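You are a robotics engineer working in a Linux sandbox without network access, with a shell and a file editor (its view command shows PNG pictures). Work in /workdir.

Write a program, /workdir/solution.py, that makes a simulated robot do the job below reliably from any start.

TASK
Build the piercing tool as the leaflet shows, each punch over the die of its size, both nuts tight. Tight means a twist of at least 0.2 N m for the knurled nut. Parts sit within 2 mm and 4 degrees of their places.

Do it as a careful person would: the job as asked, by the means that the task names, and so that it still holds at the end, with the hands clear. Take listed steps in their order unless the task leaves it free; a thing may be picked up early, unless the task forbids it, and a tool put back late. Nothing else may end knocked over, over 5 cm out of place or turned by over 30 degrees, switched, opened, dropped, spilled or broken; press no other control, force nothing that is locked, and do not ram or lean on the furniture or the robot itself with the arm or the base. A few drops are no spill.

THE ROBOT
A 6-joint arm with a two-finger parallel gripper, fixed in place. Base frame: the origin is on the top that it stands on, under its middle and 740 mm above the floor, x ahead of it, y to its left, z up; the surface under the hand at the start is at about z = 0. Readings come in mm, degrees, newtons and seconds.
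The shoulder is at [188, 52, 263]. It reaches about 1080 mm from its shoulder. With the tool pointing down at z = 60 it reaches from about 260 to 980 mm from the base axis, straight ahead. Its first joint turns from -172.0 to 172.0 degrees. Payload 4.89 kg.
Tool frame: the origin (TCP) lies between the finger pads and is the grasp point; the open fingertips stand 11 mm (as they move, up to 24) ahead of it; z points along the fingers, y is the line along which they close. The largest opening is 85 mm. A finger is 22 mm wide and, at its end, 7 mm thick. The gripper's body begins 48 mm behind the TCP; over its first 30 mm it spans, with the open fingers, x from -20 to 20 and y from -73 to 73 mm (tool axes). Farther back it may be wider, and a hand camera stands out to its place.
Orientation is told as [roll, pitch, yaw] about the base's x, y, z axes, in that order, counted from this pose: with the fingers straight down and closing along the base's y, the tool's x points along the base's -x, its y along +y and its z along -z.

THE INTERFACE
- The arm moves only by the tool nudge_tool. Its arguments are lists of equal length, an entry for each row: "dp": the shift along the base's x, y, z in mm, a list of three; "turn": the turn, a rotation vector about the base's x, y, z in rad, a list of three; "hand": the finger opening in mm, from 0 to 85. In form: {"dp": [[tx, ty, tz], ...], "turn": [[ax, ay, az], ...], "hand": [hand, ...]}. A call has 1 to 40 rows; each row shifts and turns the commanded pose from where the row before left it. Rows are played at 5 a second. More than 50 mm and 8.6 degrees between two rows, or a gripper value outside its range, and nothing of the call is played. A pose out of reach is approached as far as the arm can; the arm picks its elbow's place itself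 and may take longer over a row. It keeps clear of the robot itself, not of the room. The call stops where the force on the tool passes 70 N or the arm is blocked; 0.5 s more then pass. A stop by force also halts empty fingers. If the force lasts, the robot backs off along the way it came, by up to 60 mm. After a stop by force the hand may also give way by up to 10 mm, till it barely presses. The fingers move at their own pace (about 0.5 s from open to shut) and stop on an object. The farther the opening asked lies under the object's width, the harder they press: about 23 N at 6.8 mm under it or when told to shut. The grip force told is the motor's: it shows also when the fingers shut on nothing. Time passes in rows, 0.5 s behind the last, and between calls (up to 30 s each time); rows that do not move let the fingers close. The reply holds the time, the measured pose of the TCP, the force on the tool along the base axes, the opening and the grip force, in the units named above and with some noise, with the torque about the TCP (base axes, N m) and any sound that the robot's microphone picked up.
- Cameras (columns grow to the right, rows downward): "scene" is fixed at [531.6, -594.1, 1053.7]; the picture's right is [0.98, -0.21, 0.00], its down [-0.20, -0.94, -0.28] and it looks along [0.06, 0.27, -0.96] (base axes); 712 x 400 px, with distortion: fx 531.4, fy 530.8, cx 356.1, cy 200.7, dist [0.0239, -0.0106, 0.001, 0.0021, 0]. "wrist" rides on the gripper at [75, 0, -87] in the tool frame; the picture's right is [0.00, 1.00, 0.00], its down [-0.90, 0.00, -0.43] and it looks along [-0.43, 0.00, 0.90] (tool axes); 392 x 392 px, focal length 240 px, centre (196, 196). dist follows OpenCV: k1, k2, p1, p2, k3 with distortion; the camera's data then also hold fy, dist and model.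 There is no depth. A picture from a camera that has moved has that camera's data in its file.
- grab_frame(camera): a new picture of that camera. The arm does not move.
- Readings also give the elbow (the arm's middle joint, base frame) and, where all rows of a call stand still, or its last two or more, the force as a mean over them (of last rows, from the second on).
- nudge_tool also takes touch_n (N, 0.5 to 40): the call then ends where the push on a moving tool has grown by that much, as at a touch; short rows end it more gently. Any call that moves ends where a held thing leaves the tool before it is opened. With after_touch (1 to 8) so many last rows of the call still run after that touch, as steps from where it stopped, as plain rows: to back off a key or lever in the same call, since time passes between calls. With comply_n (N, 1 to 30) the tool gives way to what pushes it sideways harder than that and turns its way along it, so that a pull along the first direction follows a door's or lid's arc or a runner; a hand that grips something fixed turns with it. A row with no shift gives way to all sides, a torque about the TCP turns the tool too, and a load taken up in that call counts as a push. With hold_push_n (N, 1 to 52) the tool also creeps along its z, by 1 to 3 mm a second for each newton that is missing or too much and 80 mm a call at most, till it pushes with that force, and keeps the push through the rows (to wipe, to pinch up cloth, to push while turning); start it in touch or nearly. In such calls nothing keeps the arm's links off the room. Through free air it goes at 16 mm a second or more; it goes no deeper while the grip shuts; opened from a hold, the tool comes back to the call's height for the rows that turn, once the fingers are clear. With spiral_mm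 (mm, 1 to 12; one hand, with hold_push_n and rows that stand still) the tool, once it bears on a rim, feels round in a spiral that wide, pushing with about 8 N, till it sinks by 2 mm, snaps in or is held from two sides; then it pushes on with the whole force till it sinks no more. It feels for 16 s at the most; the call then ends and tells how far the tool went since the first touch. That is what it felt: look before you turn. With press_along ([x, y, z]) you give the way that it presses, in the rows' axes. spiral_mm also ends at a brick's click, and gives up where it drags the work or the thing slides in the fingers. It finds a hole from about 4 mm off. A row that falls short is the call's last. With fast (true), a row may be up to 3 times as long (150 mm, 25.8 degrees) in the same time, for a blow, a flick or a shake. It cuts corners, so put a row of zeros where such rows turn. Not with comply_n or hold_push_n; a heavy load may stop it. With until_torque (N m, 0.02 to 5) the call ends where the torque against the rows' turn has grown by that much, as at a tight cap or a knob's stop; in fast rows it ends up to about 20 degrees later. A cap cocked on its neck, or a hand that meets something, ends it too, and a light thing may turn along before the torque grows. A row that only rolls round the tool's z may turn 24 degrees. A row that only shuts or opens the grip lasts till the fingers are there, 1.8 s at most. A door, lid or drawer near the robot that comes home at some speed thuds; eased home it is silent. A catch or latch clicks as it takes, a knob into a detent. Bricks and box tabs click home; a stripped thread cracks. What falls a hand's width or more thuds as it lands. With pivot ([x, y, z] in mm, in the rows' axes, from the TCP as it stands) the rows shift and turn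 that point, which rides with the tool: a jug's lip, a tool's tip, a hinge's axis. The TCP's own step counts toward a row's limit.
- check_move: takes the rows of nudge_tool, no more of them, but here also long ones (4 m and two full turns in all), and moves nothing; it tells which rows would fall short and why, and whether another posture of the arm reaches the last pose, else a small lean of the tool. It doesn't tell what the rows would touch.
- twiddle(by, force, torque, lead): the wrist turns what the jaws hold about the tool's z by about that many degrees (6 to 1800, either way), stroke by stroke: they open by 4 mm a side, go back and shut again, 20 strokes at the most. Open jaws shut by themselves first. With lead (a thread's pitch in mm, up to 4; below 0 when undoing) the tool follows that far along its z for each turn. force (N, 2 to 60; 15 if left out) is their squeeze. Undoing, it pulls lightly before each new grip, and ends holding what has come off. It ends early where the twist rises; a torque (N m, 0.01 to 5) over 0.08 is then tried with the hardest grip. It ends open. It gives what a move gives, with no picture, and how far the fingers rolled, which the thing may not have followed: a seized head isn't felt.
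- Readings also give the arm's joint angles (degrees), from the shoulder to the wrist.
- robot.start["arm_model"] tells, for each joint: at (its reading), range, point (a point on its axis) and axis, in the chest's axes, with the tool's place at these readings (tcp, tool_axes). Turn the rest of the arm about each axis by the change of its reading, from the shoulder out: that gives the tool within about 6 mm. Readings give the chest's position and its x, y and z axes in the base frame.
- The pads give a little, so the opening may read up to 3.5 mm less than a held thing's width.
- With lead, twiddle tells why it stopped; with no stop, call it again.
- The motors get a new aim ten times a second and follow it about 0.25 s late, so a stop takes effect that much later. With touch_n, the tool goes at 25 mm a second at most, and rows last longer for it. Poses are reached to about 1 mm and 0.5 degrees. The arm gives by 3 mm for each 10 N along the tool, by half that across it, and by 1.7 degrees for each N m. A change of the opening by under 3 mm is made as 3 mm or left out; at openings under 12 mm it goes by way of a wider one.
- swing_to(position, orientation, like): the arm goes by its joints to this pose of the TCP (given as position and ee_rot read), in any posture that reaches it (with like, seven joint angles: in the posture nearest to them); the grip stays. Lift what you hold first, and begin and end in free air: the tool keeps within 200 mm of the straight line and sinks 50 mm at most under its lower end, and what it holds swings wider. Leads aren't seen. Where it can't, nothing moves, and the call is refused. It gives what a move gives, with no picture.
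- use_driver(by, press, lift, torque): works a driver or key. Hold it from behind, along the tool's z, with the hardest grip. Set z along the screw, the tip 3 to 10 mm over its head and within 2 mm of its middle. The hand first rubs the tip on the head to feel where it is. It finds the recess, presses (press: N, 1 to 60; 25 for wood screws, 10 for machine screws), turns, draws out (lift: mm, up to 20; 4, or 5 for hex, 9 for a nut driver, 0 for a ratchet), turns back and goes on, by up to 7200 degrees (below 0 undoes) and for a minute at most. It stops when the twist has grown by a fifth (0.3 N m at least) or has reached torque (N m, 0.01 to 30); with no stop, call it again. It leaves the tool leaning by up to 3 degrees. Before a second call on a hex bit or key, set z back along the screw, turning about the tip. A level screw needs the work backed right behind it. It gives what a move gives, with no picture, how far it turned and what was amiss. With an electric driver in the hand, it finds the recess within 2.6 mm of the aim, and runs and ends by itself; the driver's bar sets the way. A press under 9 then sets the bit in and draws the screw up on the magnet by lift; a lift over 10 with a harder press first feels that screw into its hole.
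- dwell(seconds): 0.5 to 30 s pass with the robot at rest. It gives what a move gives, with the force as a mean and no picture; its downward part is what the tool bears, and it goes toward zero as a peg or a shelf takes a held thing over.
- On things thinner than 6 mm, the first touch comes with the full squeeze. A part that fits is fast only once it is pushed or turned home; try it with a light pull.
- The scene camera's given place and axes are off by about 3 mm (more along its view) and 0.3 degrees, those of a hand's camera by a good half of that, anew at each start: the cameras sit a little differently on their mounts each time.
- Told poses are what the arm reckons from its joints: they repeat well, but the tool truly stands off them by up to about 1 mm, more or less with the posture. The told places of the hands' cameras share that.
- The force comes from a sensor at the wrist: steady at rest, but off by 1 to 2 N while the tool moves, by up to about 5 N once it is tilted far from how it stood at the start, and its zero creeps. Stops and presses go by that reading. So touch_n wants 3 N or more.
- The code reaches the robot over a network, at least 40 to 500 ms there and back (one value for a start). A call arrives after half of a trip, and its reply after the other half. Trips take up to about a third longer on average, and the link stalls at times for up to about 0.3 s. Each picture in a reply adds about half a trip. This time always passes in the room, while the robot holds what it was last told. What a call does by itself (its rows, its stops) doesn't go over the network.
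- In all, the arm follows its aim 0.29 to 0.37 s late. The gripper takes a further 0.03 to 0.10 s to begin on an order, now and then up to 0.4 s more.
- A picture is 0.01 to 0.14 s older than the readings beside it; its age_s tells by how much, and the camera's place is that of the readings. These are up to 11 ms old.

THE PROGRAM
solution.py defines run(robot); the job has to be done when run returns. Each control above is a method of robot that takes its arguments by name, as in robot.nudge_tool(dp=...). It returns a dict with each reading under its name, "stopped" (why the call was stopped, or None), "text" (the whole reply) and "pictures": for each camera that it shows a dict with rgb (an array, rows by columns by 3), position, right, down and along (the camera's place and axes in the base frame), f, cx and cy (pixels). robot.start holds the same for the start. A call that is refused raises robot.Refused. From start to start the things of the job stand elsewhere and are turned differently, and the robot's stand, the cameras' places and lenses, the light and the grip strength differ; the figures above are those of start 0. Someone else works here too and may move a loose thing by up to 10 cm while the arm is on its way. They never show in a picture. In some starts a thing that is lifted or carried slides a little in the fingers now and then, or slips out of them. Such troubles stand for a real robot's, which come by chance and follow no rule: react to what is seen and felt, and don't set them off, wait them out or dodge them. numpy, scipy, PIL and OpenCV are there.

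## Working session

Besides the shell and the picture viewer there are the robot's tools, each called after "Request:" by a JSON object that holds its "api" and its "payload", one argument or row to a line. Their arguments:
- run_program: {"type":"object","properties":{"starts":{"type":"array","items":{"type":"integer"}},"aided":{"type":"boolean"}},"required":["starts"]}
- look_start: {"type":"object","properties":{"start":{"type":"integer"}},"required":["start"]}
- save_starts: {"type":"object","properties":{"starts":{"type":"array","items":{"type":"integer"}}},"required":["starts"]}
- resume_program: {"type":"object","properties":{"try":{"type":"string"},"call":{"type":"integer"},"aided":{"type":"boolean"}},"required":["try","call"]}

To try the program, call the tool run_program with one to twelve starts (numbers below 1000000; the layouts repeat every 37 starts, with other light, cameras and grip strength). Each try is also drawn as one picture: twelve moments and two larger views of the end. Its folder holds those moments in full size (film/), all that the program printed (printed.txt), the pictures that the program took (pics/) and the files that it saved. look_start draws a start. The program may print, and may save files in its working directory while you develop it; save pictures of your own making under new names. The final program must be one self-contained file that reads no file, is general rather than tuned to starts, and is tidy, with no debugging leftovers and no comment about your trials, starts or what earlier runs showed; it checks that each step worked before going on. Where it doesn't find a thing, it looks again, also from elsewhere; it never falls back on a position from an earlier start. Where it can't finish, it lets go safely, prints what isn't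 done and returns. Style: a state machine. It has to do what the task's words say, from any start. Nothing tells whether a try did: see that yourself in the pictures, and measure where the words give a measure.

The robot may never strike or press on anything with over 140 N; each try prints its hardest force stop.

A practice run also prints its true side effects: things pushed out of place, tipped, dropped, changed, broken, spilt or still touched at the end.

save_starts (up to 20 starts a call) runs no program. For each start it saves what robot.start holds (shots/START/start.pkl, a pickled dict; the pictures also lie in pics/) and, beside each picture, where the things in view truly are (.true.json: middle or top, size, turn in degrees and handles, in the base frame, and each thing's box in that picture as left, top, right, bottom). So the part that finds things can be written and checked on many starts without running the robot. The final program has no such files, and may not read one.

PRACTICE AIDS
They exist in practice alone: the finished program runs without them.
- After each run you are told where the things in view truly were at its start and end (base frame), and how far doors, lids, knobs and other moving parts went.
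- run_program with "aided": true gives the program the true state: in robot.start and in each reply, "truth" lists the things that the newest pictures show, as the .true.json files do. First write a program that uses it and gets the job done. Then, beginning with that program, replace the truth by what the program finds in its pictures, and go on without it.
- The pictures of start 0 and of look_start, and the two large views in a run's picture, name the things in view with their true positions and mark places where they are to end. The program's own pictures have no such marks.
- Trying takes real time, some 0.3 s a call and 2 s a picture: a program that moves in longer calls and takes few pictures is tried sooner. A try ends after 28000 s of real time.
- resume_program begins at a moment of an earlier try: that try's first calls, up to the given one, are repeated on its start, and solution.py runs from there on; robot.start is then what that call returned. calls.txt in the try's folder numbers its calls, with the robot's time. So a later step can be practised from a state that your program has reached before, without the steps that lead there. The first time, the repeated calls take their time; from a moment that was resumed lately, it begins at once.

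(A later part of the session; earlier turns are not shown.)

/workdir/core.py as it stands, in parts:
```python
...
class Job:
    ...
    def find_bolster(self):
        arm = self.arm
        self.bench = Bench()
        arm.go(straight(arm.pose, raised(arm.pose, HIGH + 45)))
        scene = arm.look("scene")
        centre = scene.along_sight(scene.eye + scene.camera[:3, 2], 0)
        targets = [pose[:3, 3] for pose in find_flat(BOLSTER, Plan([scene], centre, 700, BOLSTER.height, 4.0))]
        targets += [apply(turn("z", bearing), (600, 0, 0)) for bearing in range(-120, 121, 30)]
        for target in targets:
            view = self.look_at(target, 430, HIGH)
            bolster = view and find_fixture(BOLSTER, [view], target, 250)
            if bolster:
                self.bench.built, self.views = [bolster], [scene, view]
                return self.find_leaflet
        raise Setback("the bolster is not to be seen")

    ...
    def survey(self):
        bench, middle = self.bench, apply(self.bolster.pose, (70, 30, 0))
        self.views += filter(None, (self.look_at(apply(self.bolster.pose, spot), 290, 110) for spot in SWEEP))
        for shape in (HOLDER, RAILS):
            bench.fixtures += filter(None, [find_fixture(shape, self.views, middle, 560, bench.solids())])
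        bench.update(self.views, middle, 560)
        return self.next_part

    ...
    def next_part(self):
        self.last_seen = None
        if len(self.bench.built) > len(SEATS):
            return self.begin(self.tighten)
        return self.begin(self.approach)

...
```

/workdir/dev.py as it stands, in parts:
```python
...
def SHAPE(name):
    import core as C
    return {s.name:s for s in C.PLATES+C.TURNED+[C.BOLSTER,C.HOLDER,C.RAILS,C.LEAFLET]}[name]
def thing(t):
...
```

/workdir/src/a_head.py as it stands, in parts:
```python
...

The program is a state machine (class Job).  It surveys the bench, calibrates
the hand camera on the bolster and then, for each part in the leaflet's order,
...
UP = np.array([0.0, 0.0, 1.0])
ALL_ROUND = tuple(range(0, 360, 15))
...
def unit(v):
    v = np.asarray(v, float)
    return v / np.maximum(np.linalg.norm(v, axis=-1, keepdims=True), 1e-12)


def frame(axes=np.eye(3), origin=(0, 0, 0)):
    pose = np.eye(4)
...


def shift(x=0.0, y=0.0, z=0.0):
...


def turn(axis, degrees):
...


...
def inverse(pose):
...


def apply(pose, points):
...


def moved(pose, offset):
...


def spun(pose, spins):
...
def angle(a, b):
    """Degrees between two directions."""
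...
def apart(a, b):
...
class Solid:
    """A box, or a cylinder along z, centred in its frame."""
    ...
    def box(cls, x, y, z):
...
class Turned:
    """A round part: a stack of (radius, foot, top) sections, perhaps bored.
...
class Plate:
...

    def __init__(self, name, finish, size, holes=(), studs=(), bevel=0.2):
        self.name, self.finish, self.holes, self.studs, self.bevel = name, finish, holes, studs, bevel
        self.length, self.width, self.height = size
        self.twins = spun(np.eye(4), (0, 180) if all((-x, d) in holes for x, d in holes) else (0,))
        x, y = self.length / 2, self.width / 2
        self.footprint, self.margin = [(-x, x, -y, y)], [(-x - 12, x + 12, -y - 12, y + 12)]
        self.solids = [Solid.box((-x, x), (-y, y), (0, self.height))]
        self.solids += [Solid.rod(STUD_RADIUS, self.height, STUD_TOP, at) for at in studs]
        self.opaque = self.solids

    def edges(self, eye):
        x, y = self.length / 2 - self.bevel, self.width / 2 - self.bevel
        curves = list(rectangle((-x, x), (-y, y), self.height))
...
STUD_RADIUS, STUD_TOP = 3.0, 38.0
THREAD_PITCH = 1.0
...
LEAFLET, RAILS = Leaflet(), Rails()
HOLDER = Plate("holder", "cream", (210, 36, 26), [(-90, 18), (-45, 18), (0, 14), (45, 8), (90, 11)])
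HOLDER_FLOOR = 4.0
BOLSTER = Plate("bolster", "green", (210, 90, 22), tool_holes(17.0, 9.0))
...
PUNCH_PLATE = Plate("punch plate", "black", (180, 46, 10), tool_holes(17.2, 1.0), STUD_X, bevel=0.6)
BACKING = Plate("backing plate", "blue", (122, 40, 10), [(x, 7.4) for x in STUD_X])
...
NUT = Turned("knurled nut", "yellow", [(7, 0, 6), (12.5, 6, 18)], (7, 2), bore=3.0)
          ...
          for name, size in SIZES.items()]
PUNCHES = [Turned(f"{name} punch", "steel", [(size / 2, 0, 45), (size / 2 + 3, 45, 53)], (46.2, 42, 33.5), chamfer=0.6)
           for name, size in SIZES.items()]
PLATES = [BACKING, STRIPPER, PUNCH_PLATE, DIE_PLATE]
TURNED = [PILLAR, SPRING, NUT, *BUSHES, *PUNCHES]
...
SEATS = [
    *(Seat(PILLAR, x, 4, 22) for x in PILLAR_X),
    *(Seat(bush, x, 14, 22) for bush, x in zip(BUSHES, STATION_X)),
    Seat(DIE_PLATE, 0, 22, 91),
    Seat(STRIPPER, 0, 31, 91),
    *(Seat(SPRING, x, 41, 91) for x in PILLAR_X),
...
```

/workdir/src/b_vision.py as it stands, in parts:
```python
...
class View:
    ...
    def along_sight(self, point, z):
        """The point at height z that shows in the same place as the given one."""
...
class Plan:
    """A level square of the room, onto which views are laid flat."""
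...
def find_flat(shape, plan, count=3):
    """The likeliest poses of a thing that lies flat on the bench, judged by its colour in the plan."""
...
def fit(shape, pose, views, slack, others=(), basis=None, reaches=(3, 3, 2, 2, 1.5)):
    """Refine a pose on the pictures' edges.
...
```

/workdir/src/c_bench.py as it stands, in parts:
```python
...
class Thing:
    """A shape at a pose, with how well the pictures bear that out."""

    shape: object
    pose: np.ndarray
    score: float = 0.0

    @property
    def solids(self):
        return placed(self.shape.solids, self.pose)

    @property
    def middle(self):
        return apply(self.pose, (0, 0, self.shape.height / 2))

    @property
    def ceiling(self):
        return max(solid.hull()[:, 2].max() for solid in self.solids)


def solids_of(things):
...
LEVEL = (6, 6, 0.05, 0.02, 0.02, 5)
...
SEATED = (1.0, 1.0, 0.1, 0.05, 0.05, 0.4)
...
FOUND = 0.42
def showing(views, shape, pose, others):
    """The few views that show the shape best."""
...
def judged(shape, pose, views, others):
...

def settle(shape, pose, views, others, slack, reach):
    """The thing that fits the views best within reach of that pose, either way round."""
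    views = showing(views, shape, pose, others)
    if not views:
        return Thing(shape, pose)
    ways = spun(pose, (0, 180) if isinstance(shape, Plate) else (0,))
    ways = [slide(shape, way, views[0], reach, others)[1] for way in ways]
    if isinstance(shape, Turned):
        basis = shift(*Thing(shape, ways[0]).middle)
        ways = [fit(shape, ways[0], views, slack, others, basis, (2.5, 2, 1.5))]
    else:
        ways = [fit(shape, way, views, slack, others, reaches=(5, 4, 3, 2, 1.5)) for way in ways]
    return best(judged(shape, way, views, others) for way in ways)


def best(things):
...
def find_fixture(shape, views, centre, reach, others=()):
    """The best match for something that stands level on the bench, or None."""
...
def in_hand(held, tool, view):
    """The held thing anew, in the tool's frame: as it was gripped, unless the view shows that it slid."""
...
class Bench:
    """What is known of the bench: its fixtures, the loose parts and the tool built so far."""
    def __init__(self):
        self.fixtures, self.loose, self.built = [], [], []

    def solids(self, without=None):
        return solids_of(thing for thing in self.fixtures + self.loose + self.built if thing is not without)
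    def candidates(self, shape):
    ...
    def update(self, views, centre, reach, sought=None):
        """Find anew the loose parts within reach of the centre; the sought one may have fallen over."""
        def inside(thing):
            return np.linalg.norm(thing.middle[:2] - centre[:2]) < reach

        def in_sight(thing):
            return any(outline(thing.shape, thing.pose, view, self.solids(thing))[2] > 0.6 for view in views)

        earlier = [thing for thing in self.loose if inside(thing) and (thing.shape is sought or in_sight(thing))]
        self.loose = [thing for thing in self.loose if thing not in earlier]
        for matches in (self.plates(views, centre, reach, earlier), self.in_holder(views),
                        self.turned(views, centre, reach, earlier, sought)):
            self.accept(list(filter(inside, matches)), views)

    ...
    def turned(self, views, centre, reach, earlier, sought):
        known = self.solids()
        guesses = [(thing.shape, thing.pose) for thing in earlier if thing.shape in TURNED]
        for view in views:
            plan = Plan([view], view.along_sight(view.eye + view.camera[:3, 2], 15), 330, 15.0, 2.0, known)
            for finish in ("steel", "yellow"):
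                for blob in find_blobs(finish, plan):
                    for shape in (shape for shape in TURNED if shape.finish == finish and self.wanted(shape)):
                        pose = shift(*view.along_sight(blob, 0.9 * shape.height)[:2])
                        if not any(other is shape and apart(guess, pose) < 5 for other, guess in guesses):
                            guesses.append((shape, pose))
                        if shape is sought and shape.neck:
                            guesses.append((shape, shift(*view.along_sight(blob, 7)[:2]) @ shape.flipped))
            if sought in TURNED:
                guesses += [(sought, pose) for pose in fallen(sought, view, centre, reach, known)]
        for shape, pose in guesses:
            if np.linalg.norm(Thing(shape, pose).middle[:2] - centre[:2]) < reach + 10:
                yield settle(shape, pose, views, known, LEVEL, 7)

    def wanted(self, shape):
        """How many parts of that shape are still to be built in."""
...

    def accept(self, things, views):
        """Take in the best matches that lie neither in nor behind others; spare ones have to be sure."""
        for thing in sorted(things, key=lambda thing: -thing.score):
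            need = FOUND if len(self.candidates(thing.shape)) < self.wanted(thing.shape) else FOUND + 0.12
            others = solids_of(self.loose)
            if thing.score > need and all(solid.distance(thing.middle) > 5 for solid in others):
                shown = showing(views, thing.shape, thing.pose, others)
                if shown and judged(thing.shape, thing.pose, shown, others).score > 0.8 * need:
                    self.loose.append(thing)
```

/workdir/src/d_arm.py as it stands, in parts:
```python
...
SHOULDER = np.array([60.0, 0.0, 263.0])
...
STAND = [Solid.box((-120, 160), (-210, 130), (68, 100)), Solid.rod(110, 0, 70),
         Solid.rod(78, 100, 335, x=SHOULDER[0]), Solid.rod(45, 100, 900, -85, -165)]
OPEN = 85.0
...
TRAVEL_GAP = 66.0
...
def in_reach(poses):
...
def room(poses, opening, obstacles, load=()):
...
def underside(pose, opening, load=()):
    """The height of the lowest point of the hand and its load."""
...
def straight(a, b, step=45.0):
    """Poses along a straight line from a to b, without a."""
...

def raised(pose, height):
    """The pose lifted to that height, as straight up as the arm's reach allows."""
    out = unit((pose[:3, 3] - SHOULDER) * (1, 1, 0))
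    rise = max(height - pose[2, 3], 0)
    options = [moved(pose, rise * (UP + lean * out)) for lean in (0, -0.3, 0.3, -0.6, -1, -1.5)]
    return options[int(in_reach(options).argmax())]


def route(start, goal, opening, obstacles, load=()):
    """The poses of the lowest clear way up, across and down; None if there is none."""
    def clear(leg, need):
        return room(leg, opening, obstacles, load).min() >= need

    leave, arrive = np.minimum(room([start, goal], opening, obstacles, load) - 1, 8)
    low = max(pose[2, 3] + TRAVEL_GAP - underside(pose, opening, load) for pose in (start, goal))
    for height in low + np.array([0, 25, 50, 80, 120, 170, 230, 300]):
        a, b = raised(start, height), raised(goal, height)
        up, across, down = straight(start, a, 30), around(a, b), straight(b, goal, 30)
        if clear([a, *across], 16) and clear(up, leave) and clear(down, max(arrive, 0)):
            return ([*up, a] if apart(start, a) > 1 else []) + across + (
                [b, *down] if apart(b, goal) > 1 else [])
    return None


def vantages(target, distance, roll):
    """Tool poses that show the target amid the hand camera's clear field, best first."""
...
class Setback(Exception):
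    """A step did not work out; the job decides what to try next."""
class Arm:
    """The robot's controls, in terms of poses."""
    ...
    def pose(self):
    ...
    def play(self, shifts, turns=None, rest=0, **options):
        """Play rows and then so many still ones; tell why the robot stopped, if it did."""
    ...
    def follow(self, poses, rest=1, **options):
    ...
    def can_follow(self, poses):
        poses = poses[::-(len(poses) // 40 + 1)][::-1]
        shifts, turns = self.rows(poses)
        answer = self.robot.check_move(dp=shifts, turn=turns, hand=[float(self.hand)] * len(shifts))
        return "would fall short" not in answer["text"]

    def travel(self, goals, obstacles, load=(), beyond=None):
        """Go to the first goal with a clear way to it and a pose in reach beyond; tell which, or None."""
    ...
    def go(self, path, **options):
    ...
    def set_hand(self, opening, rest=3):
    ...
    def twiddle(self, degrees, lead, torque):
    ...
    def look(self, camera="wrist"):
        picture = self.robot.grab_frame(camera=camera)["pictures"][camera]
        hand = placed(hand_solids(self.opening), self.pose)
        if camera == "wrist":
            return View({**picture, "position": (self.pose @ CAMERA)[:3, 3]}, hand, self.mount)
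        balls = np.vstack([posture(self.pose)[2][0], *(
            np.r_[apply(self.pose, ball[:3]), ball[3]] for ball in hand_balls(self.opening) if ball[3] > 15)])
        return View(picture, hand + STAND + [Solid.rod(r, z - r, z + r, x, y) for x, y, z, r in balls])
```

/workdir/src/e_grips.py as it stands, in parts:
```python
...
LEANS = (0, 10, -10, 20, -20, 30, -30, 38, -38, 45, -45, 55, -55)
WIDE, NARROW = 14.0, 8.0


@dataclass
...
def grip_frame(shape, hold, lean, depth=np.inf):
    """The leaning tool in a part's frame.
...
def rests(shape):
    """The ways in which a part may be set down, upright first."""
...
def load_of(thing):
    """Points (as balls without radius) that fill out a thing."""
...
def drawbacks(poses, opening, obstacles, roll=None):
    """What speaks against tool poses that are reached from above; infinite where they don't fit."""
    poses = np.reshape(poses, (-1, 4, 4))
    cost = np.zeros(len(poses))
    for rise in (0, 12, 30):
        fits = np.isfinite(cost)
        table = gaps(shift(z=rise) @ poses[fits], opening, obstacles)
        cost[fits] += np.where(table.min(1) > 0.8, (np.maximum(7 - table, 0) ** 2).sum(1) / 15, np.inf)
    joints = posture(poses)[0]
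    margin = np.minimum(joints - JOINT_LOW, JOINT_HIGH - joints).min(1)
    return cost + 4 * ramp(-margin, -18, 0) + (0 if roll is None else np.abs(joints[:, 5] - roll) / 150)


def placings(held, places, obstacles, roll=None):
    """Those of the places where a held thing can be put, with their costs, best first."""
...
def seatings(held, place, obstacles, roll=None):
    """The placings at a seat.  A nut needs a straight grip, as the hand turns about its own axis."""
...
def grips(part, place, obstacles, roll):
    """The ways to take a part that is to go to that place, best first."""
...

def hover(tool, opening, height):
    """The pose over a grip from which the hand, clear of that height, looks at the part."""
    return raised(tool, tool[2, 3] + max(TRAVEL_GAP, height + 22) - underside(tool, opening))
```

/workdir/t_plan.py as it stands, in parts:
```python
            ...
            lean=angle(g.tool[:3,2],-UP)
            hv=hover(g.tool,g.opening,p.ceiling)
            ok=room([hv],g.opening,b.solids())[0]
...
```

View /workdir/tmp/m1.png

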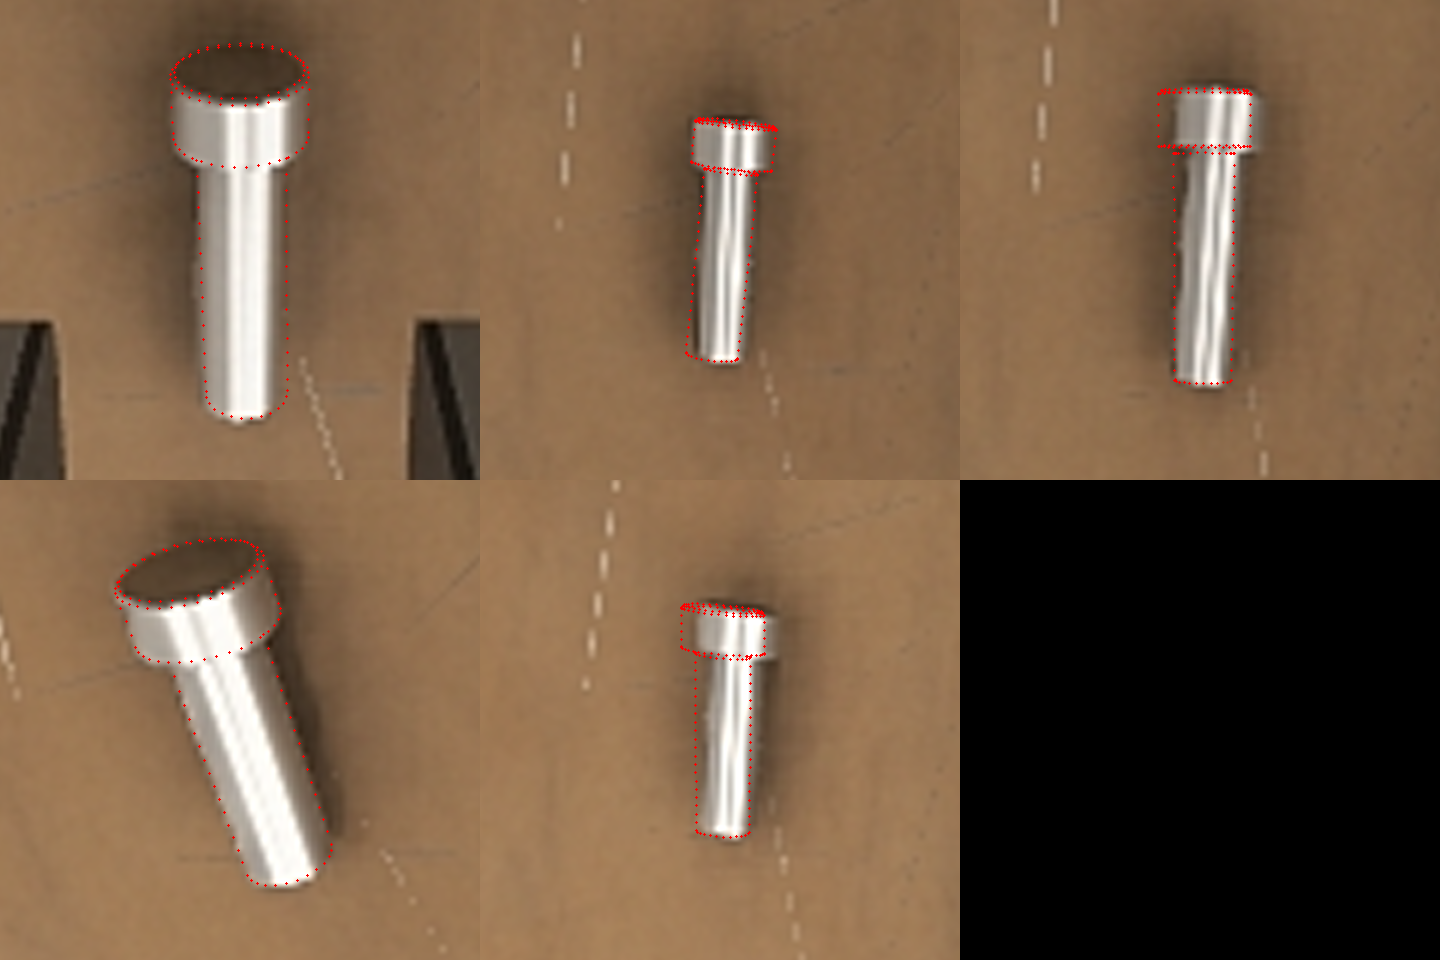

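```bash
cd /workdir && python3 - <<'EOF'
p='src/a_head.py'; s=open(p).read()
s=s.replace('[(size / 2, 0, 45), (size / 2 + 3, 45, 53)], (46.2, 42, 33.5), chamfer=0.6)','[(size / 2, 0, 43), (size / 2 + 3, 43, 53)], (46.2, 42, 33.5), chamfer=0.5)')
s=s.replace('''holes=(), studs=(), bevel=0.2):''','''holes=(), studs=(), bevel=0.2, flange=0.0):''')
s=s.replace('''        self.opaque = self.solids

    def edges(self, eye):
        x, y = self.length''','''        self.solids += [Solid.box((-x - flange, x + flange), (-y, y), (0, 5))] if flange else []
        self.opaque = self.solids

    def edges(self, eye):
        x, y = self.length''')
s=s.replace("(45, 8), (90, 11)])","(45, 8), (90, 11)], flange=13.0)")
open(p,'w').write(s)

p='src/d_arm.py'; s=open(p).read()
a=s.index('def raised('); b=s.index('def route(')
s=s[:a]+'''def raised(pose, height, opening, obstacles, load=()):
    """The pose lifted to that height, as straight up as the arm's reach and the obstacles allow."""
    out = unit((pose[:3, 3] - SHOULDER) * (1, 1, 0))
    rise = max(height - pose[2, 3], 0)
    need = np.clip(room(pose, opening, obstacles, load)[0] - 1, -40, 8)
    options = [moved(pose, rise * (UP + lean * out)) for lean in (0, -0.3, 0.3, -0.6, 0.6, -1, 1, -1.5)]
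    for option in options:
        if room(straight(pose, option, 25), opening, obstacles, load).min() >= need:
            return option
    return options[int(in_reach(options).argmax())]


'''+s[b:]
s=s.replace("a, b = raised(start, height), raised(goal, height)","a, b = (raised(pose, height, opening, obstacles, load) for pose in (start, goal))")
s=s.replace('''    @property
    def force(self):
        return np.array(self.reading.get("mean force") or self.reading["ft_force"], float)

''','')
open(p,'w').write(s)

p='src/e_grips.py'; s=open(p).read()
a=s.index('def hover(')
s=s[:a]+'''def hover(tool, opening, height, obstacles):
    """The pose over a grip from which the hand, clear of that height, looks at the part."""
    rise = max(TRAVEL_GAP, height + 22) - underside(tool, opening)
    return raised(moved(tool, np.clip(rise, 0, DRAW) * UP), tool[2, 3] + rise, opening, obstacles)
'''
s=s.replace("WIDE, NARROW = 14.0, 8.0\n","WIDE, NARROW = 14.0, 8.0\nDRAW = 30.0\n").replace("for rise in (0, 12, 30):","for rise in (0, 0.4 * DRAW, DRAW):")
open(p,'w').write(s)

p='src/c_bench.py'; s=open(p).read()
s=s.replace('''            return np.linalg.norm(thing.middle[:2] - centre[:2]) < reach

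''','''            return thing.solids[0].distance(np.r_[centre[:2], thing.middle[2]]) < reach

''')
s=s.replace("if np.linalg.norm(Thing(shape, pose).middle[:2] - centre[:2]) < reach + 10:","if np.linalg.norm(Thing(shape, pose).middle[:2] - centre[:2]) < reach + 30:")
s=s.replace('''        self.fixtures, self.loose, self.built = [], [], []
''','''        self.fixtures, self.loose, self.built = [], [], []
        self.mistaken = []
''')
s=s.replace("self.accept(list(filter(inside, matches)), views)","self.accept(list(filter(inside, matches)), views, sought)")
a=s.index('    def accept(')
s=s[:a]+'''    def accept(self, things, views, sought):
        """Take in the best matches that lie neither in nor behind others.

        Spare ones have to be sure, while the sought one gets the benefit of the doubt, but only once.
        """
        for thing in sorted(things, key=lambda thing: -thing.score):
            need = FOUND
            if len(self.candidates(thing.shape)) >= self.wanted(thing.shape):
                need += 0.12
            elif thing.shape is sought and all(np.linalg.norm(thing.middle - spot) > 12 for spot in self.mistaken):
                need -= 0.08
            others = solids_of(self.loose)
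            if thing.score > need and all(solid.distance(thing.middle) > 5 for solid in others):
                shown = showing(views, thing.shape, thing.pose, others)
                if shown and judged(thing.shape, thing.pose, shown, others).score > 0.8 * need:
                    self.loose.append(thing)
'''
open(p,'w').write(s)
EOF
cat > src/f_job.py <<'EOF'


# ---------------------------------------------------------------- the job

SWEEP = [(x, y, 10) for k, x in enumerate((-300, -110, 80, 270, 450)) for y in (-150, 30, 190)[::1 if k % 2 else -1]]
PECKS = [(0, 0), (0, 0), (1.2, 0), (-1.2, 0), (0, 1.2), (0, -1.2), (2.4, 0), (-2.4, 0),
         (1.2, 1.2), (-1.2, 1.2), (-1.2, -1.2), (1.2, -1.2)]
HIGH = 290.0
AIM_GAP = 20.0
HOME = 2.4
SITS = 0.33
TIGHT = 0.3
RUN_DOWN = 1900.0
PATIENCE = 16


class Job:
    """The state machine: each state is a method that returns the next state."""

    def __init__(self, robot):
        self.arm, self.bench = Arm(robot), Bench()
        self.troubles = Setback, robot.Refused
        self.resume, self.setbacks = self.find_bolster, 0
        self.views = []                 # the pictures of the first look round
        self.part = self.grip = None    # the loose part that is being fetched, and how
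        self.tried = []                 # the tool poses at which it was tried before
        self.last_seen = None           # where to look for it first
        self.held = None                # the part in the hand, in the tool's frame
        self.place = None               # the pose in which it is to be put down
        self.slack_nuts = []

    def run(self):
        state = self.find_bolster
        while state and self.setbacks < PATIENCE:
            try:
                state = state()
            except self.troubles as trouble:
                print(f"{state.__name__}: {trouble}")
                self.setbacks += 1
                state = self.recover
        if state:
            self.give_up()

    def begin(self, state):
        """Go on to a new step, to which later setbacks return."""
        self.resume, self.setbacks = state, 0
        return state

    # What the states share

    @property
    def bolster(self):
        return self.bench.built[0]

    @property
    def seat(self):
        return SEATS[len(self.bench.built) - 1]

    @property
    def host(self):
        return next(thing for thing in self.bench.built if thing.shape is self.seat.host)

    @property
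    def seat_pose(self):
        x, y, _ = apply(self.host.pose, (self.seat.x, 0, self.host.shape.height))
        return frame(self.host.pose[:3, :3], (x, y, self.bolster.pose[2, 3] + self.seat.z))

    @property
    def carried(self):
        """The held part in the base frame."""
        return Thing(self.held.shape, self.arm.pose @ self.held.pose)

    def over_seat(self):
        return np.linalg.norm((self.carried.middle - self.seat_pose[:3, 3])[:2]) < 25

    def gripping(self, shape):
        return self.arm.reading["grip_force"] > 5 and -4 < self.arm.opening - shape.width < 2.5

    def look_at(self, target, distance, floor=TRAVEL_GAP, roll=None):
        """A picture of the target, taken with the empty hand above the floor; None if out of reach."""
        arm, obstacles = self.arm, self.bench.solids()
        arm.hand = OPEN
        poses = vantages(np.array(target, float), distance, arm.roll if roll is None else roll)
        poses = [pose for pose in poses[room(poses, OPEN, obstacles) > 14] if underside(pose, OPEN) > floor]
        return None if arm.travel(poses[:8], obstacles) is None else arm.look()

    def refit_host(self, view, others=()):
        """Take the host's place from the view, which shares the arm's small errors of the moment."""
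        seen = located(self.host, [view], SEATED, [*self.bench.solids(self.host), *others])
        if seen.score > FOUND:
            self.host.pose = seen.pose

    def lift(self, height):
        self.arm.go(straight(self.arm.pose, moved(self.arm.pose, height * UP), DRAW), rest=0)

    def withdraw(self, height):
        """Draw the hand up till it is clear of that height."""
        arm = self.arm
        arm.go(straight(arm.pose, hover(arm.pose, max(arm.hand, arm.opening), height, self.bench.solids())))

    def lift_free(self):
        """Lift the held part off what it rests on, or out of its seat."""
        mouth = self.seat.mouth + AIM_GAP if self.over_seat() else 0
        self.lift(max(mouth - self.carried.pose[2, 3], DRAW))

    def carry(self, places, offsets):
        """Take the held part to one of the offsets from the first place that can be reached."""
        options = [(place, offset) for place in places for offset in offsets]
        tools = [place @ inverse(self.held.pose) for place, _ in options]
        goals = [moved(tool, offset) for tool, (_, offset) in zip(tools, options)]
        index = self.arm.travel(goals, self.bench.solids(), load_of(self.held), tools)
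        if index is None:
            raise Setback(f"there is no clear way with the {self.held.shape.name}")
        self.place = options[index][0]

    def lower(self, place, push):
        """Lower the held part till it bears on something; tell how far above the place that is."""
        tool = place @ inverse(self.held.pose)
        heights = [self.arm.pose[2, 3] - tool[2, 3]]
        while heights[-1] > -6:
            heights.append(heights[-1] - (1.5 if heights[-1] < 10 or len(heights) < 6 else 5))
        self.arm.follow([moved(tool, height * UP) for height in heights[1:]], rest=0, touch_n=push)
        if not self.gripping(self.held.shape):
            raise Setback(f"the {self.held.shape.name} left the hand")
        return self.arm.pose[2, 3] - tool[2, 3]

    def let_go(self):
        """Open the hand and draw it up to where it can look at the part."""
        arm, part = self.arm, self.carried
        self.held, self.last_seen = None, part.middle
        arm.set_hand(max(arm.opening, part.shape.width + NARROW))
        self.lift(DRAW)
        arm.hand = part.shape.width + 24
        self.withdraw(part.ceiling + 15)

    # Getting to know the bench

    def find_bolster(self):
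        arm = self.arm
        self.bench = Bench()
        arm.go(straight(arm.pose, raised(arm.pose, HIGH + 45, OPEN, ())))
        scene = arm.look("scene")
        centre = scene.along_sight(scene.eye + scene.camera[:3, 2], 0)
        targets = [pose[:3, 3] for pose in find_flat(BOLSTER, Plan([scene], centre, 700, BOLSTER.height, 4.0))]
        targets += [apply(turn("z", bearing), (600, 0, 0)) for bearing in range(-120, 121, 30)]
        for target in targets:
            view = self.look_at(target, 430, HIGH)
            bolster = view and find_fixture(BOLSTER, [view], target, 250)
            if bolster and bolster.score > FOUND:
                self.bench.built, self.views = [bolster], [scene, view]
                return self.find_leaflet
        raise Setback("the bolster is not to be seen")

    def find_leaflet(self):
        behind = apply(self.bolster.pose, (0, 300, 0))
        for x in (0, -160, 160):
            self.views += filter(None, [self.look_at(apply(self.bolster.pose, (x, 230, 0)), 500, HIGH)])
            guesses = [find_fixture(LEAFLET, [view], behind, 400, self.bolster.solids) for view in self.views]
            leaflet = best(settle(LEAFLET, guess.pose, self.views[1:], (), LEVEL, 10) for guess in guesses if guess)
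            if leaflet and leaflet.score > 0.55:
                break
        if not leaflet:
            raise Setback("the leaflet is not to be seen")
        self.bench.fixtures = [leaflet]
        return self.calibrate

    def calibrate(self):
        rolls = np.linspace(140, -140, 5) * np.sign(self.arm.roll)
        views = [self.look_at(self.bolster.middle, distance, 100, roll)
                 for distance, roll in zip((230, 280, 230, 280, 230), rolls)]
        self.views = [view for view in views if view]
        if len(self.views) < 3:
            raise Setback("there are too few views of the bolster")
        guess = settle(BOLSTER, self.bolster.pose, self.views, (), LEVEL, 6)
        self.bolster.pose, self.arm.mount = calibrate(self.views, guess.pose)
        if judged(BOLSTER, self.bolster.pose, self.views, ()).score < 0.55:
            raise Setback("the views of the bolster do not agree")
        return self.begin(self.survey)

    def survey(self):
        bench, middle = self.bench, apply(self.bolster.pose, (70, 30, 0))
        self.views += filter(None, (self.look_at(apply(self.bolster.pose, spot), 290, 110) for spot in SWEEP))
        for shape in (HOLDER, RAILS):
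            bench.fixtures += filter(None, [find_fixture(shape, self.views, middle, 560, bench.solids())])
        bench.update(self.views, middle, 560)
        return self.next_part

    # Fetching a part

    def next_part(self):
        self.last_seen, self.tried, self.bench.mistaken = None, [], []
        return self.begin(self.approach if len(self.bench.built) <= len(SEATS) else self.tighten)

    def approach(self):
        """Choose the best grip on a part of the wanted kind, and take the hand over it."""
        def doubt(option):
            grip, part = option
            before = sum(apart(tool, grip.tool) < 15 and abs(tool[:3, 1] @ grip.tool[:3, 1]) > 0.9
                         for tool in self.tried)
            return grip.cost + 4 * before - 10 * min(part.score, 0.6)

        arm, bench = self.arm, self.bench
        parts = bench.candidates(self.seat.shape)
        if not parts:
            return self.search
        options = [(grip, part) for part in parts for grip in grips(part, self.seat_pose, bench.solids(part), arm.roll)]
        for grip, part in sorted(options, key=doubt)[:40]:
            arm.hand = grip.opening
            above = hover(grip.tool, grip.opening, part.ceiling, bench.solids())
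            if arm.travel([above], bench.solids(), (), [grip.tool]) is not None:
                self.part, self.grip, self.last_seen = part, grip, part.middle
                return self.sight
        self.last_seen = parts[0].middle
        bench.loose.remove(parts[0])
        raise Setback(f"the {self.seat.shape.name} is out of reach")

    def sight(self):
        """Look at the part from over it, and set the grip by what is seen."""
        bench, grip, shape = self.bench, self.grip, self.part.shape
        bench.mistaken.append(self.part.middle)
        bench.update([self.arm.look()], self.last_seen, 60, shape)
        in_part = inverse(self.part.pose) @ grip.tool
        for part in bench.candidates(shape):
            for tool in (part.pose @ twin @ in_part for twin in shape.twins):
                near = apart(tool, grip.tool) < 10 and angle(tool[:3, 0], grip.tool[:3, 0]) < 7
                if near and np.isfinite(drawbacks(tool, grip.opening, bench.solids())[0]):
                    self.part, grip.tool = part, tool
                    bench.mistaken.pop()
                    return self.pick
        raise Setback(f"the {shape.name} is not as it was")

    def search(self):
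        """Look for the part where it was last seen, round that spot and then all over the bench."""
        shape, spots = self.seat.shape, list(apply(self.bolster.pose, SWEEP))
        if self.last_seen is not None:
            spots.sort(key=lambda spot: np.linalg.norm(spot - self.last_seen))
            steps = (0, 0, 10), (80, 0, 10), (0, 80, 10), (-80, 0, 10), (0, -80, 10)
            spots[:0] = [self.last_seen * (1, 1, 0) + step for step in steps]
        for count, spot in enumerate(spots):
            roll = (67 * self.setbacks + 40 * count) % 280 - 140 if self.setbacks > 2 else None
            view = self.look_at(spot, 270, 110, roll)
            if view:
                self.bench.update([view], spot, 140, shape)
            if self.bench.candidates(shape):
                return self.approach
        self.setbacks += 3
        raise Setback(f"the {shape.name} is not to be seen")

    def pick(self):
        arm, grip, shape = self.arm, self.grip, self.part.shape
        near = moved(grip.tool, DRAW * UP)
        self.tried.append(grip.tool)
        arm.go([*straight(arm.pose, near), *straight(near, grip.tool)], touch_n=6)
        arm.set_hand(shape.width - 12, rest=4)
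        if not self.gripping(shape):
            arm.set_hand(max(arm.opening + NARROW, grip.opening))
            raise Setback(f"the fingers missed the {shape.name}")
        off = apply(inverse(grip.tool), arm.pose[:3, 3]) * (1, 0, 1)
        self.held = Thing(shape, moved(grip.held, -off))
        self.bench.loose.remove(self.part)
        self.tried.pop()
        self.lift_free()
        return self.aim if grip.direct else self.stage

    def stage(self):
        """Set the part down on a bare spot, where it can be taken with a better grip."""
        arm, obstacles, shape = self.arm, self.bench.solids(), self.held.shape
        spots = apply(self.bolster.pose, [(x, y, 0) for x in range(-200, 340, 20) for y in range(-150, 170, 20)])
        free = np.min([solid.distance(spots + 10 * UP) for solid in obstacles + STAND], 0)
        far = np.linalg.norm((spots - SHOULDER)[:, :2], axis=1)
        merit = (np.minimum(free, 70 + shape.width) - 0.3 * np.maximum(np.abs(far - 600) - 170, 0)
                 - 0.02 * np.linalg.norm(spots - arm.pose[:3, 3], axis=1))
        ways = [[place for spot in spots[np.argsort(-merit)[:6]] for place, _ in placings(
            self.held, [way @ rest for way in spun(shift(*spot), ALL_ROUND)], obstacles, arm.roll)[:2]]
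            for rest in rests(shape)]
        self.carry([place for places in ways for place in places], [TRAVEL_GAP * UP])
        self.held = in_hand(self.held, arm.pose, arm.look())
        if abs(self.lower(self.place, 4)) > 4.5:
            self.bench.fixtures.append(Thing(UNKNOWN, shift(*self.carried.middle[:2])))
            raise Setback("the spot is not bare")
        self.bench.loose.append(Thing(shape, self.place, FOUND))
        self.let_go()
        self.setbacks += 1
        return self.approach

    # Seating it

    def aim(self):
        """Hold the part over its seat, or a plate beside it, and see how both of them lie."""
        arm, seat, before = self.arm, self.seat, self.held
        places = [place for place, _ in seatings(before, self.seat_pose, self.bench.solids(), arm.roll)]
        if not places:
            return self.stage
        aside = (-60, 60, 0) if isinstance(seat.shape, Plate) else (0,)
        self.carry(places, [y * self.bolster.pose[:3, 1] + (seat.mouth + AIM_GAP - seat.z) * UP for y in aside])
        view, twin = arm.look(), inverse(self.seat_pose) @ self.place
        if not self.gripping(seat.shape):
            raise Setback(f"the {seat.shape.name} left the hand")
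        self.held = in_hand(before, arm.pose, view)
        self.refit_host(view, self.carried.solids)
        self.place = self.seat_pose @ twin
        if angle(self.held.pose[:3, 2], before.pose[:3, 2]) > 6 or not placings(
                self.held, [self.place], self.bench.solids()):
            self.setbacks += 1
            return self.aim
        return self.insert

    def insert(self):
        """Lower the part into its seat; where it catches, try again a little to the side."""
        arm, seat = self.arm, self.seat
        tool = self.place @ inverse(self.held.pose)
        across = unit(tool[:3, 1] * (1, 1, 0))
        over = moved(tool, (seat.mouth + AIM_GAP - seat.z) * UP)
        arm.go(straight(arm.pose, over) + straight(over, moved(over, (4 - AIM_GAP) * UP)), rest=2)
        for count, (x, y) in enumerate(PECKS):
            offset = x * np.cross(across, UP) + y * across
            if count:
                clear = moved(arm.pose, 3 * UP)
                arm.follow([clear, frame(tool[:3, :3], np.r_[(tool[:3, 3] + offset)[:2], clear[2, 3]])], rest=2)
            if self.lower(moved(self.place, offset), 14 if count == 1 else 8) < HOME:
                return self.run_down if seat.shape is NUT else self.release
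        self.setbacks += 2
        raise Setback(f"the {seat.shape.name} does not go home")

    def release(self):
        self.resume = self.check
        self.let_go()
        return self.check

    def check(self):
        """See that the part sits in its seat; if it doesn't, it has to be found again."""
        bench, shape = self.bench, self.seat.shape
        for distance in (None, 240):
            view = self.look_at(self.place[:3, 3], distance) if distance else self.arm.look()
            seen = view and located(Thing(shape, self.place), [view], SEATED, bench.solids())
            if seen and seen.score > SITS and apart(seen.pose, self.place) < 2.5:
                self.refit_host(view, seen.solids)
                bench.built.append(Thing(shape, frame(self.seat_pose[:3, :3], seen.pose[:3, 3]), seen.score))
                self.slack_nuts += bench.built[-1:] if shape is NUT else []
                return self.next_part
        self.resume = self.approach
        raise Setback(f"the {shape.name} is not in its seat")

    # The nuts

    def screw(self, degrees):
        """Turn the nut between the fingers by up to so much; tell how far, and whether it is tight."""
        turned = 0.0
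        while degrees - turned > 20:
            reading = self.arm.twiddle(min(degrees - turned, 1800), THREAD_PITCH, TIGHT)
            turned += max(reading["fingers rolled"], 20)
            if reading["stopped"]:
                if "torque" not in reading["stopped"]:
                    raise Setback(reading["stopped"])
                return turned, True
        return turned, False

    def run_down(self):
        """Screw the nut nearly home; tightened alone, it would tip the backing plate."""
        turned, _ = self.screw(RUN_DOWN)
        self.place = moved(self.place, -turned / 360 * THREAD_PITCH * UP)
        return self.release

    def tighten(self):
        """Tighten the nuts by turns, till neither gives any more."""
        arm, bench, nut = self.arm, self.bench, self.slack_nuts[-1]
        tools = np.array([nut.pose @ twin @ grip_frame(NUT, NUT.holds[0], 0) for twin in NUT.twins])
        arm.hand = NUT.width + WIDE
        tools = tools[np.argsort(drawbacks(tools, arm.hand, bench.solids(), arm.roll))]
        goals = [hover(tool, arm.hand, nut.ceiling, bench.solids()) for tool in tools]
        index = arm.travel(goals, bench.solids(), (), tools)
        if index is None:
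            raise Setback("there is no clear way to the nut")
        seen = located(nut, [arm.look()], SEATED, bench.solids(nut))
        if seen.score < SITS:
            raise Setback("the nut is not to be seen on its stud")
        arm.go(straight(arm.pose, moved(tools[index], seen.middle - nut.middle)), touch_n=6)
        turned, tight = self.screw(1800)
        self.lift(DRAW)
        if not tight:
            raise Setback("the nut does not get tight")
        self.slack_nuts.pop()
        if turned > 45 and not self.slack_nuts:
            self.slack_nuts = [thing for thing in bench.built if thing.shape is NUT and thing is not nut]
            self.setbacks += 1
        return self.tighten if self.slack_nuts else self.finish

    # Ending, well or not

    def recover(self):
        """Get the hand clear of the work, and take up the step again."""
        arm = self.arm
        arm.play([], rest=3)
        if self.held and self.gripping(self.held.shape):
            self.lift_free()
            return self.aim
        if self.held:
            self.last_seen = self.carried.middle
            if self.over_seat():
                self.resume, self.place = self.check, self.seat_pose
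            arm.set_hand(max(arm.opening, self.held.shape.width + NARROW))
            self.held = None
        self.withdraw(0 if self.last_seen is None else self.last_seen[2] + 30)
        return self.resume

    def finish(self):
        self.withdraw(HIGH)
        print("The piercing tool is built and both nuts are tight.")

    def give_up(self):
        """Put down what is in the hand, get clear and say what is left to do."""
        left = [seat.shape.name for seat in SEATS[max(len(self.bench.built) - 1, 0):]]
        try:
            if self.held and self.gripping(self.held.shape):
                self.lift_free()
                self.stage()
            self.withdraw(HIGH)
        except self.troubles as trouble:
            print(f"give_up: {trouble}")
        print("Not done:", ", ".join(left + ["tightening the nuts"]))


def run(robot):
    Job(robot).run()
EOF
python3 - <<'EOF'
p='/workdir/src/c_bench.py'; s=open(p).read()
s=s.replace('''def settle(shape''','''def located(thing, views, slack, others):
    """The thing as the views show it, close to its pose."""
    return judged(thing.shape, fit(thing.shape, thing.pose, views, slack, others), views, others)


def settle(shape''')
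open(p,'w').write(s)
p='/workdir/src/a_head.py'; s=open(p).read()
s=s.replace('''PLATES = [BACKING''','''UNKNOWN = Turned("unknown thing", "steel", [(30, 0, 20)], ())
PLATES = [BACKING''')
open(p,'w').write(s)
EOF
cat > src/zz_dev.py <<'EOF'


import pickle, time, sys, traceback
np.set_printoptions(precision=1, suppress=True, linewidth=200)
class Tap:
    def __init__(s, robot):
        s.r = robot; s.start = robot.start; s.Refused = robot.Refused; s.last = robot.start; s.log = []; s.tag = ''; s.n = 0; s.f = open('trace.txt', 'w'); s.job = None; s.moves = []; s.seen = []
    def say(s, *a):
        print(*a, file=s.f, flush=True)
    def __getattr__(s, name):
        def call(**k):
            s.n += 1
            o = getattr(s.r, name)(**k)
            if name == 'grab_frame':
                j = s.job; T = lambda t: t and (t.shape.name, t.pose.copy(), t.score)
                s.log.append(dict(n=s.n, tag=s.tag, cam=k['camera'], pic=o['pictures'][k['camera']], truth=o.get('truth'), mount=j.arm.mount.copy(),
                    state={a: b for a, b in s.last.items() if a not in ('pictures', 'text', 'truth')}, held=T(j.held), place=j.place, part=T(j.part),
                    loose=[T(t) for t in j.bench.loose], built=[T(t) for t in j.bench.built], fixtures=[T(t) for t in j.bench.fixtures]))
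            elif name != 'check_move':
                s.last = o
                s.moves.append(dict(n=s.n, tag=s.tag, name=name, args=k, **{a: b for a, b in o.items() if a not in ('pictures', 'truth')}))
                extra = {a: b for a, b in k.items() if a not in ('dp', 'turn', 'hand')}
                heard = [l for l in o['text'].split('\n') if l.startswith('heard')]
                st = (o['stopped'] or '').replace('the force on the tool changed by as much as was asked', 'touch').split('; the commanded')[0]
                if o['stopped'] or (extra and s.tag != 'pick') or heard:
                    s.say(f"      #{s.n} {name[:5]} {list(extra.values())} pos {o['position']} F {o['ft_force']} o {o['opening']} g {o['grip_force']} {o.get('fingers rolled', '')} | {st[:110]} {heard or ''}")
            elif 'would fall short' in o['text']: s.say('      check', o['text'][:140].replace('\n', ' '))
            return o
        return call

def true_of(tap, thing, pose):
    T = [t for t in (tap.log[-1]['truth'] or []) if t['name'] == thing.shape.name]
    if not T: return ''
    h = STUD_TOP if thing.shape is PUNCH_PLATE else thing.shape.height
    mid = apply(pose, (0, 0, h / 2))
    t = min(T, key=lambda t: np.linalg.norm(mid - t['centre']))
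    return f"err {mid - t['centre']} tilt {angle(pose[:3, 2], UP):.1f}/{t['tilt']}"

_located = located; SEEN = []
def located(*a):
    SEEN.append(_located(*a)); return SEEN[-1]

STATES = 'find_bolster find_leaflet calibrate survey next_part approach sight search pick stage aim insert release check run_down tighten recover finish give_up'.split()
def wrap(name):
    f = getattr(Job, name)
    def g(self):
        tap = self.arm.robot; tap.tag = name; n0 = tap.n; before = self.held; del SEEN[:]
        seen = lambda: ' '.join(f"[{t.shape.name.split()[-1]} {t.score:.2f} {t.pose[:3, 3]}]" for t in SEEN)
        try:
            nxt = f(self)
        except Exception as e:
            tap.say(f"  !! {name} #{n0}-{tap.n} t={tap.last['clock']}: {str(e)[:80]} {seen()}"); raise
        info = ''
        if name == 'next_part': tap.say(f"== {len(self.bench.built)} {self.seat.shape.name if len(self.bench.built) <= 16 else ''} #{tap.n} t={tap.last['clock']}"); return nxt
        if name == 'find_leaflet': info = [(t.pose[:2, 3], round(t.score, 2)) for t in self.bench.fixtures]
        if name == 'calibrate': info = (self.bolster.pose[:3, 3], self.arm.mount[:3, 3])
        if name == 'survey': info = ([round(t.score, 2) for t in self.bench.fixtures], len(self.bench.loose), ' '.join(f'{t.score:.2f}' for t in self.bench.loose))
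        if name == 'search': info = [(t.middle, round(t.score, 2), true_of(tap, t, t.pose)) for t in self.bench.candidates(self.seat.shape)]
        if name == 'sight': info = f"{self.part.pose[:3, 3]} {self.part.score:.2f} {true_of(tap, self.part, self.part.pose)} lean {angle(self.grip.tool[:3, 2], -UP):.0f} cost {self.grip.cost:.1f}"
        if name == 'aim' and self.held and tap.log[-1]['n'] > n0:
            d = inverse(before.pose) @ self.held.pose
            info = f"held {self.held.score:.2f} d {self.held.pose[:3, 3] - before.pose[:3, 3]} {angle(d[:3, 2], UP):.1f} {true_of(tap, self.held, self.arm.pose @ self.held.pose)} | {seen()}"
        if name == 'insert': info = f"short {self.carried.pose[2, 3] - self.place[2, 3]:.1f}"
        if name in ('check', 'tighten'): info = f"{seen()} {true_of(tap, SEEN[0], SEEN[0].pose)}"
        if info or name not in ('approach', 'pick', 'release'): tap.say(f"  {name} #{n0}-{tap.n}", info)
        return nxt
    g.__name__ = name; setattr(Job, name, g)
for _n in STATES:
    if hasattr(Job, _n): wrap(_n)

def run(robot):
    t0 = time.time(); tap = Tap(robot); tap.job = Job(tap)
    try: tap.job.run()
    except Exception: traceback.print_exc(); tap.say(traceback.format_exc())
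    tap.say('real', round(time.time() - t0), 'cpu', round(time.process_time()), 'sim', tap.last['clock'])
    pickle.dump(tap.log, open('log.pkl', 'wb')); pickle.dump(tap.moves, open('moves.pkl', 'wb'))
EOF
sed -i 's/C.LEAFLET\]}/C.LEAFLET,C.UNKNOWN]}/' dev.py
sed -i 's/hv=hover(g.tool,g.opening,p.ceiling)/hv=hover(g.tool,g.opening,p.ceiling,b.solids())/' t_plan.py
./build.sh dev && python3 -c "import solution" && python3 t_lying2.py | cut -c1-200 && python3 t_plan.py 0 5 16 32 50; df -h /workdir | tail -1
```

```text
014_start0 143 search [896.0, -163.0, 10.0] 90 25.0 0.85 [(array([ 895.5, -164.9,   10. ]), 90, 0.55)] 0.4
014_start0 146 sight [896.0, -163.0, 10.0] 90 25.0 1.33 [(array([ 896.8, -163.3,   10. ]), 90, 0.43)] 0.5
014_start0 151 search [896.0, -163.0, 10.0] 90 25.0 0.81 [(array([ 894.4, -163.6,   10. ]), 90, 0.59)] 0.4
014_start0 154 sight [896.0, -163.0, 10.0] 90 25.0 1.24 [(array([ 895.9, -163.5,   10. ]), 90, 0.58)] 0.5
014_start0 160 sight [896.0, -163.0, 10.0] 90 25.0 1.24 [(array([ 896.2, -162.9,   10. ]), 90, 0.58)] 0.6
014_start0 168 sight [896.0, -163.0, 10.0] 90 25.0 1.24 [(array([ 896.2, -163.2,   10. ]), 90, 0.58)] 0.6
014_start20 331 sight [770.0, -359.0, 8.0] 86 -96.0 1.2 [(array([ 769.4, -357.9,    7.9]), 86, 0.53)] 0.4
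014_start20 336 search [770.0, -359.0, 8.0] 86 -96.0 0.73 [(array([ 769.5, -358.8,    7.9]), 86, 0.44)] 0.3
014_start20 339 search [770.0, -359.0, 8.0] 86 -96.0 0.74 [(array([ 769.6, -359.3,    7.9]), 86, 0.4)] 0.3
014_start20 342 search [770.0, -359.0, 8.0] 86 -96.0 0.7 [(array([ 769.5, -359.8,    7.9]), 86, 0.4)] 0.3
014_start20 345 sight [770.0, -359.0, 8.0] 86 -96.0 0.97 [(array([ 769.4, -358.5,    7.9]), 86, 0.7)] 0.3
014_start20 350 search [770.0, -359.0, 8.0] 86 -96.0 0.65 [] 0.3
0 0 0 7/L20 2 2 2 1 0 0 3 3 3 3 1 0 0 t4
5 0 0 2 2 [NONE large die bush [ 970. -479.    0.]] 4/L20 11/L38 0 3/L20 1 3 [NONE medium punch [1030. -383.    0.]] 3 1 0 28/L20[STAGE knurled nut] t7
16 0 0 2 [NONE medium die bush [1062. -221.    0.]] 5/L10 4 1 0 2/L10 3 3 3 3 1 0 4 t4
32 0 1 2 2 2 1 3 0 8/L45[hover -8] 0 6 3 3 1 0 3 t6
50 2 3 8/L38 3 11/L45 1 0 0 0 0 9/L45 5 3 0 2 2 t7
/dev/vda        252G  1.9G   80G   3% /
```

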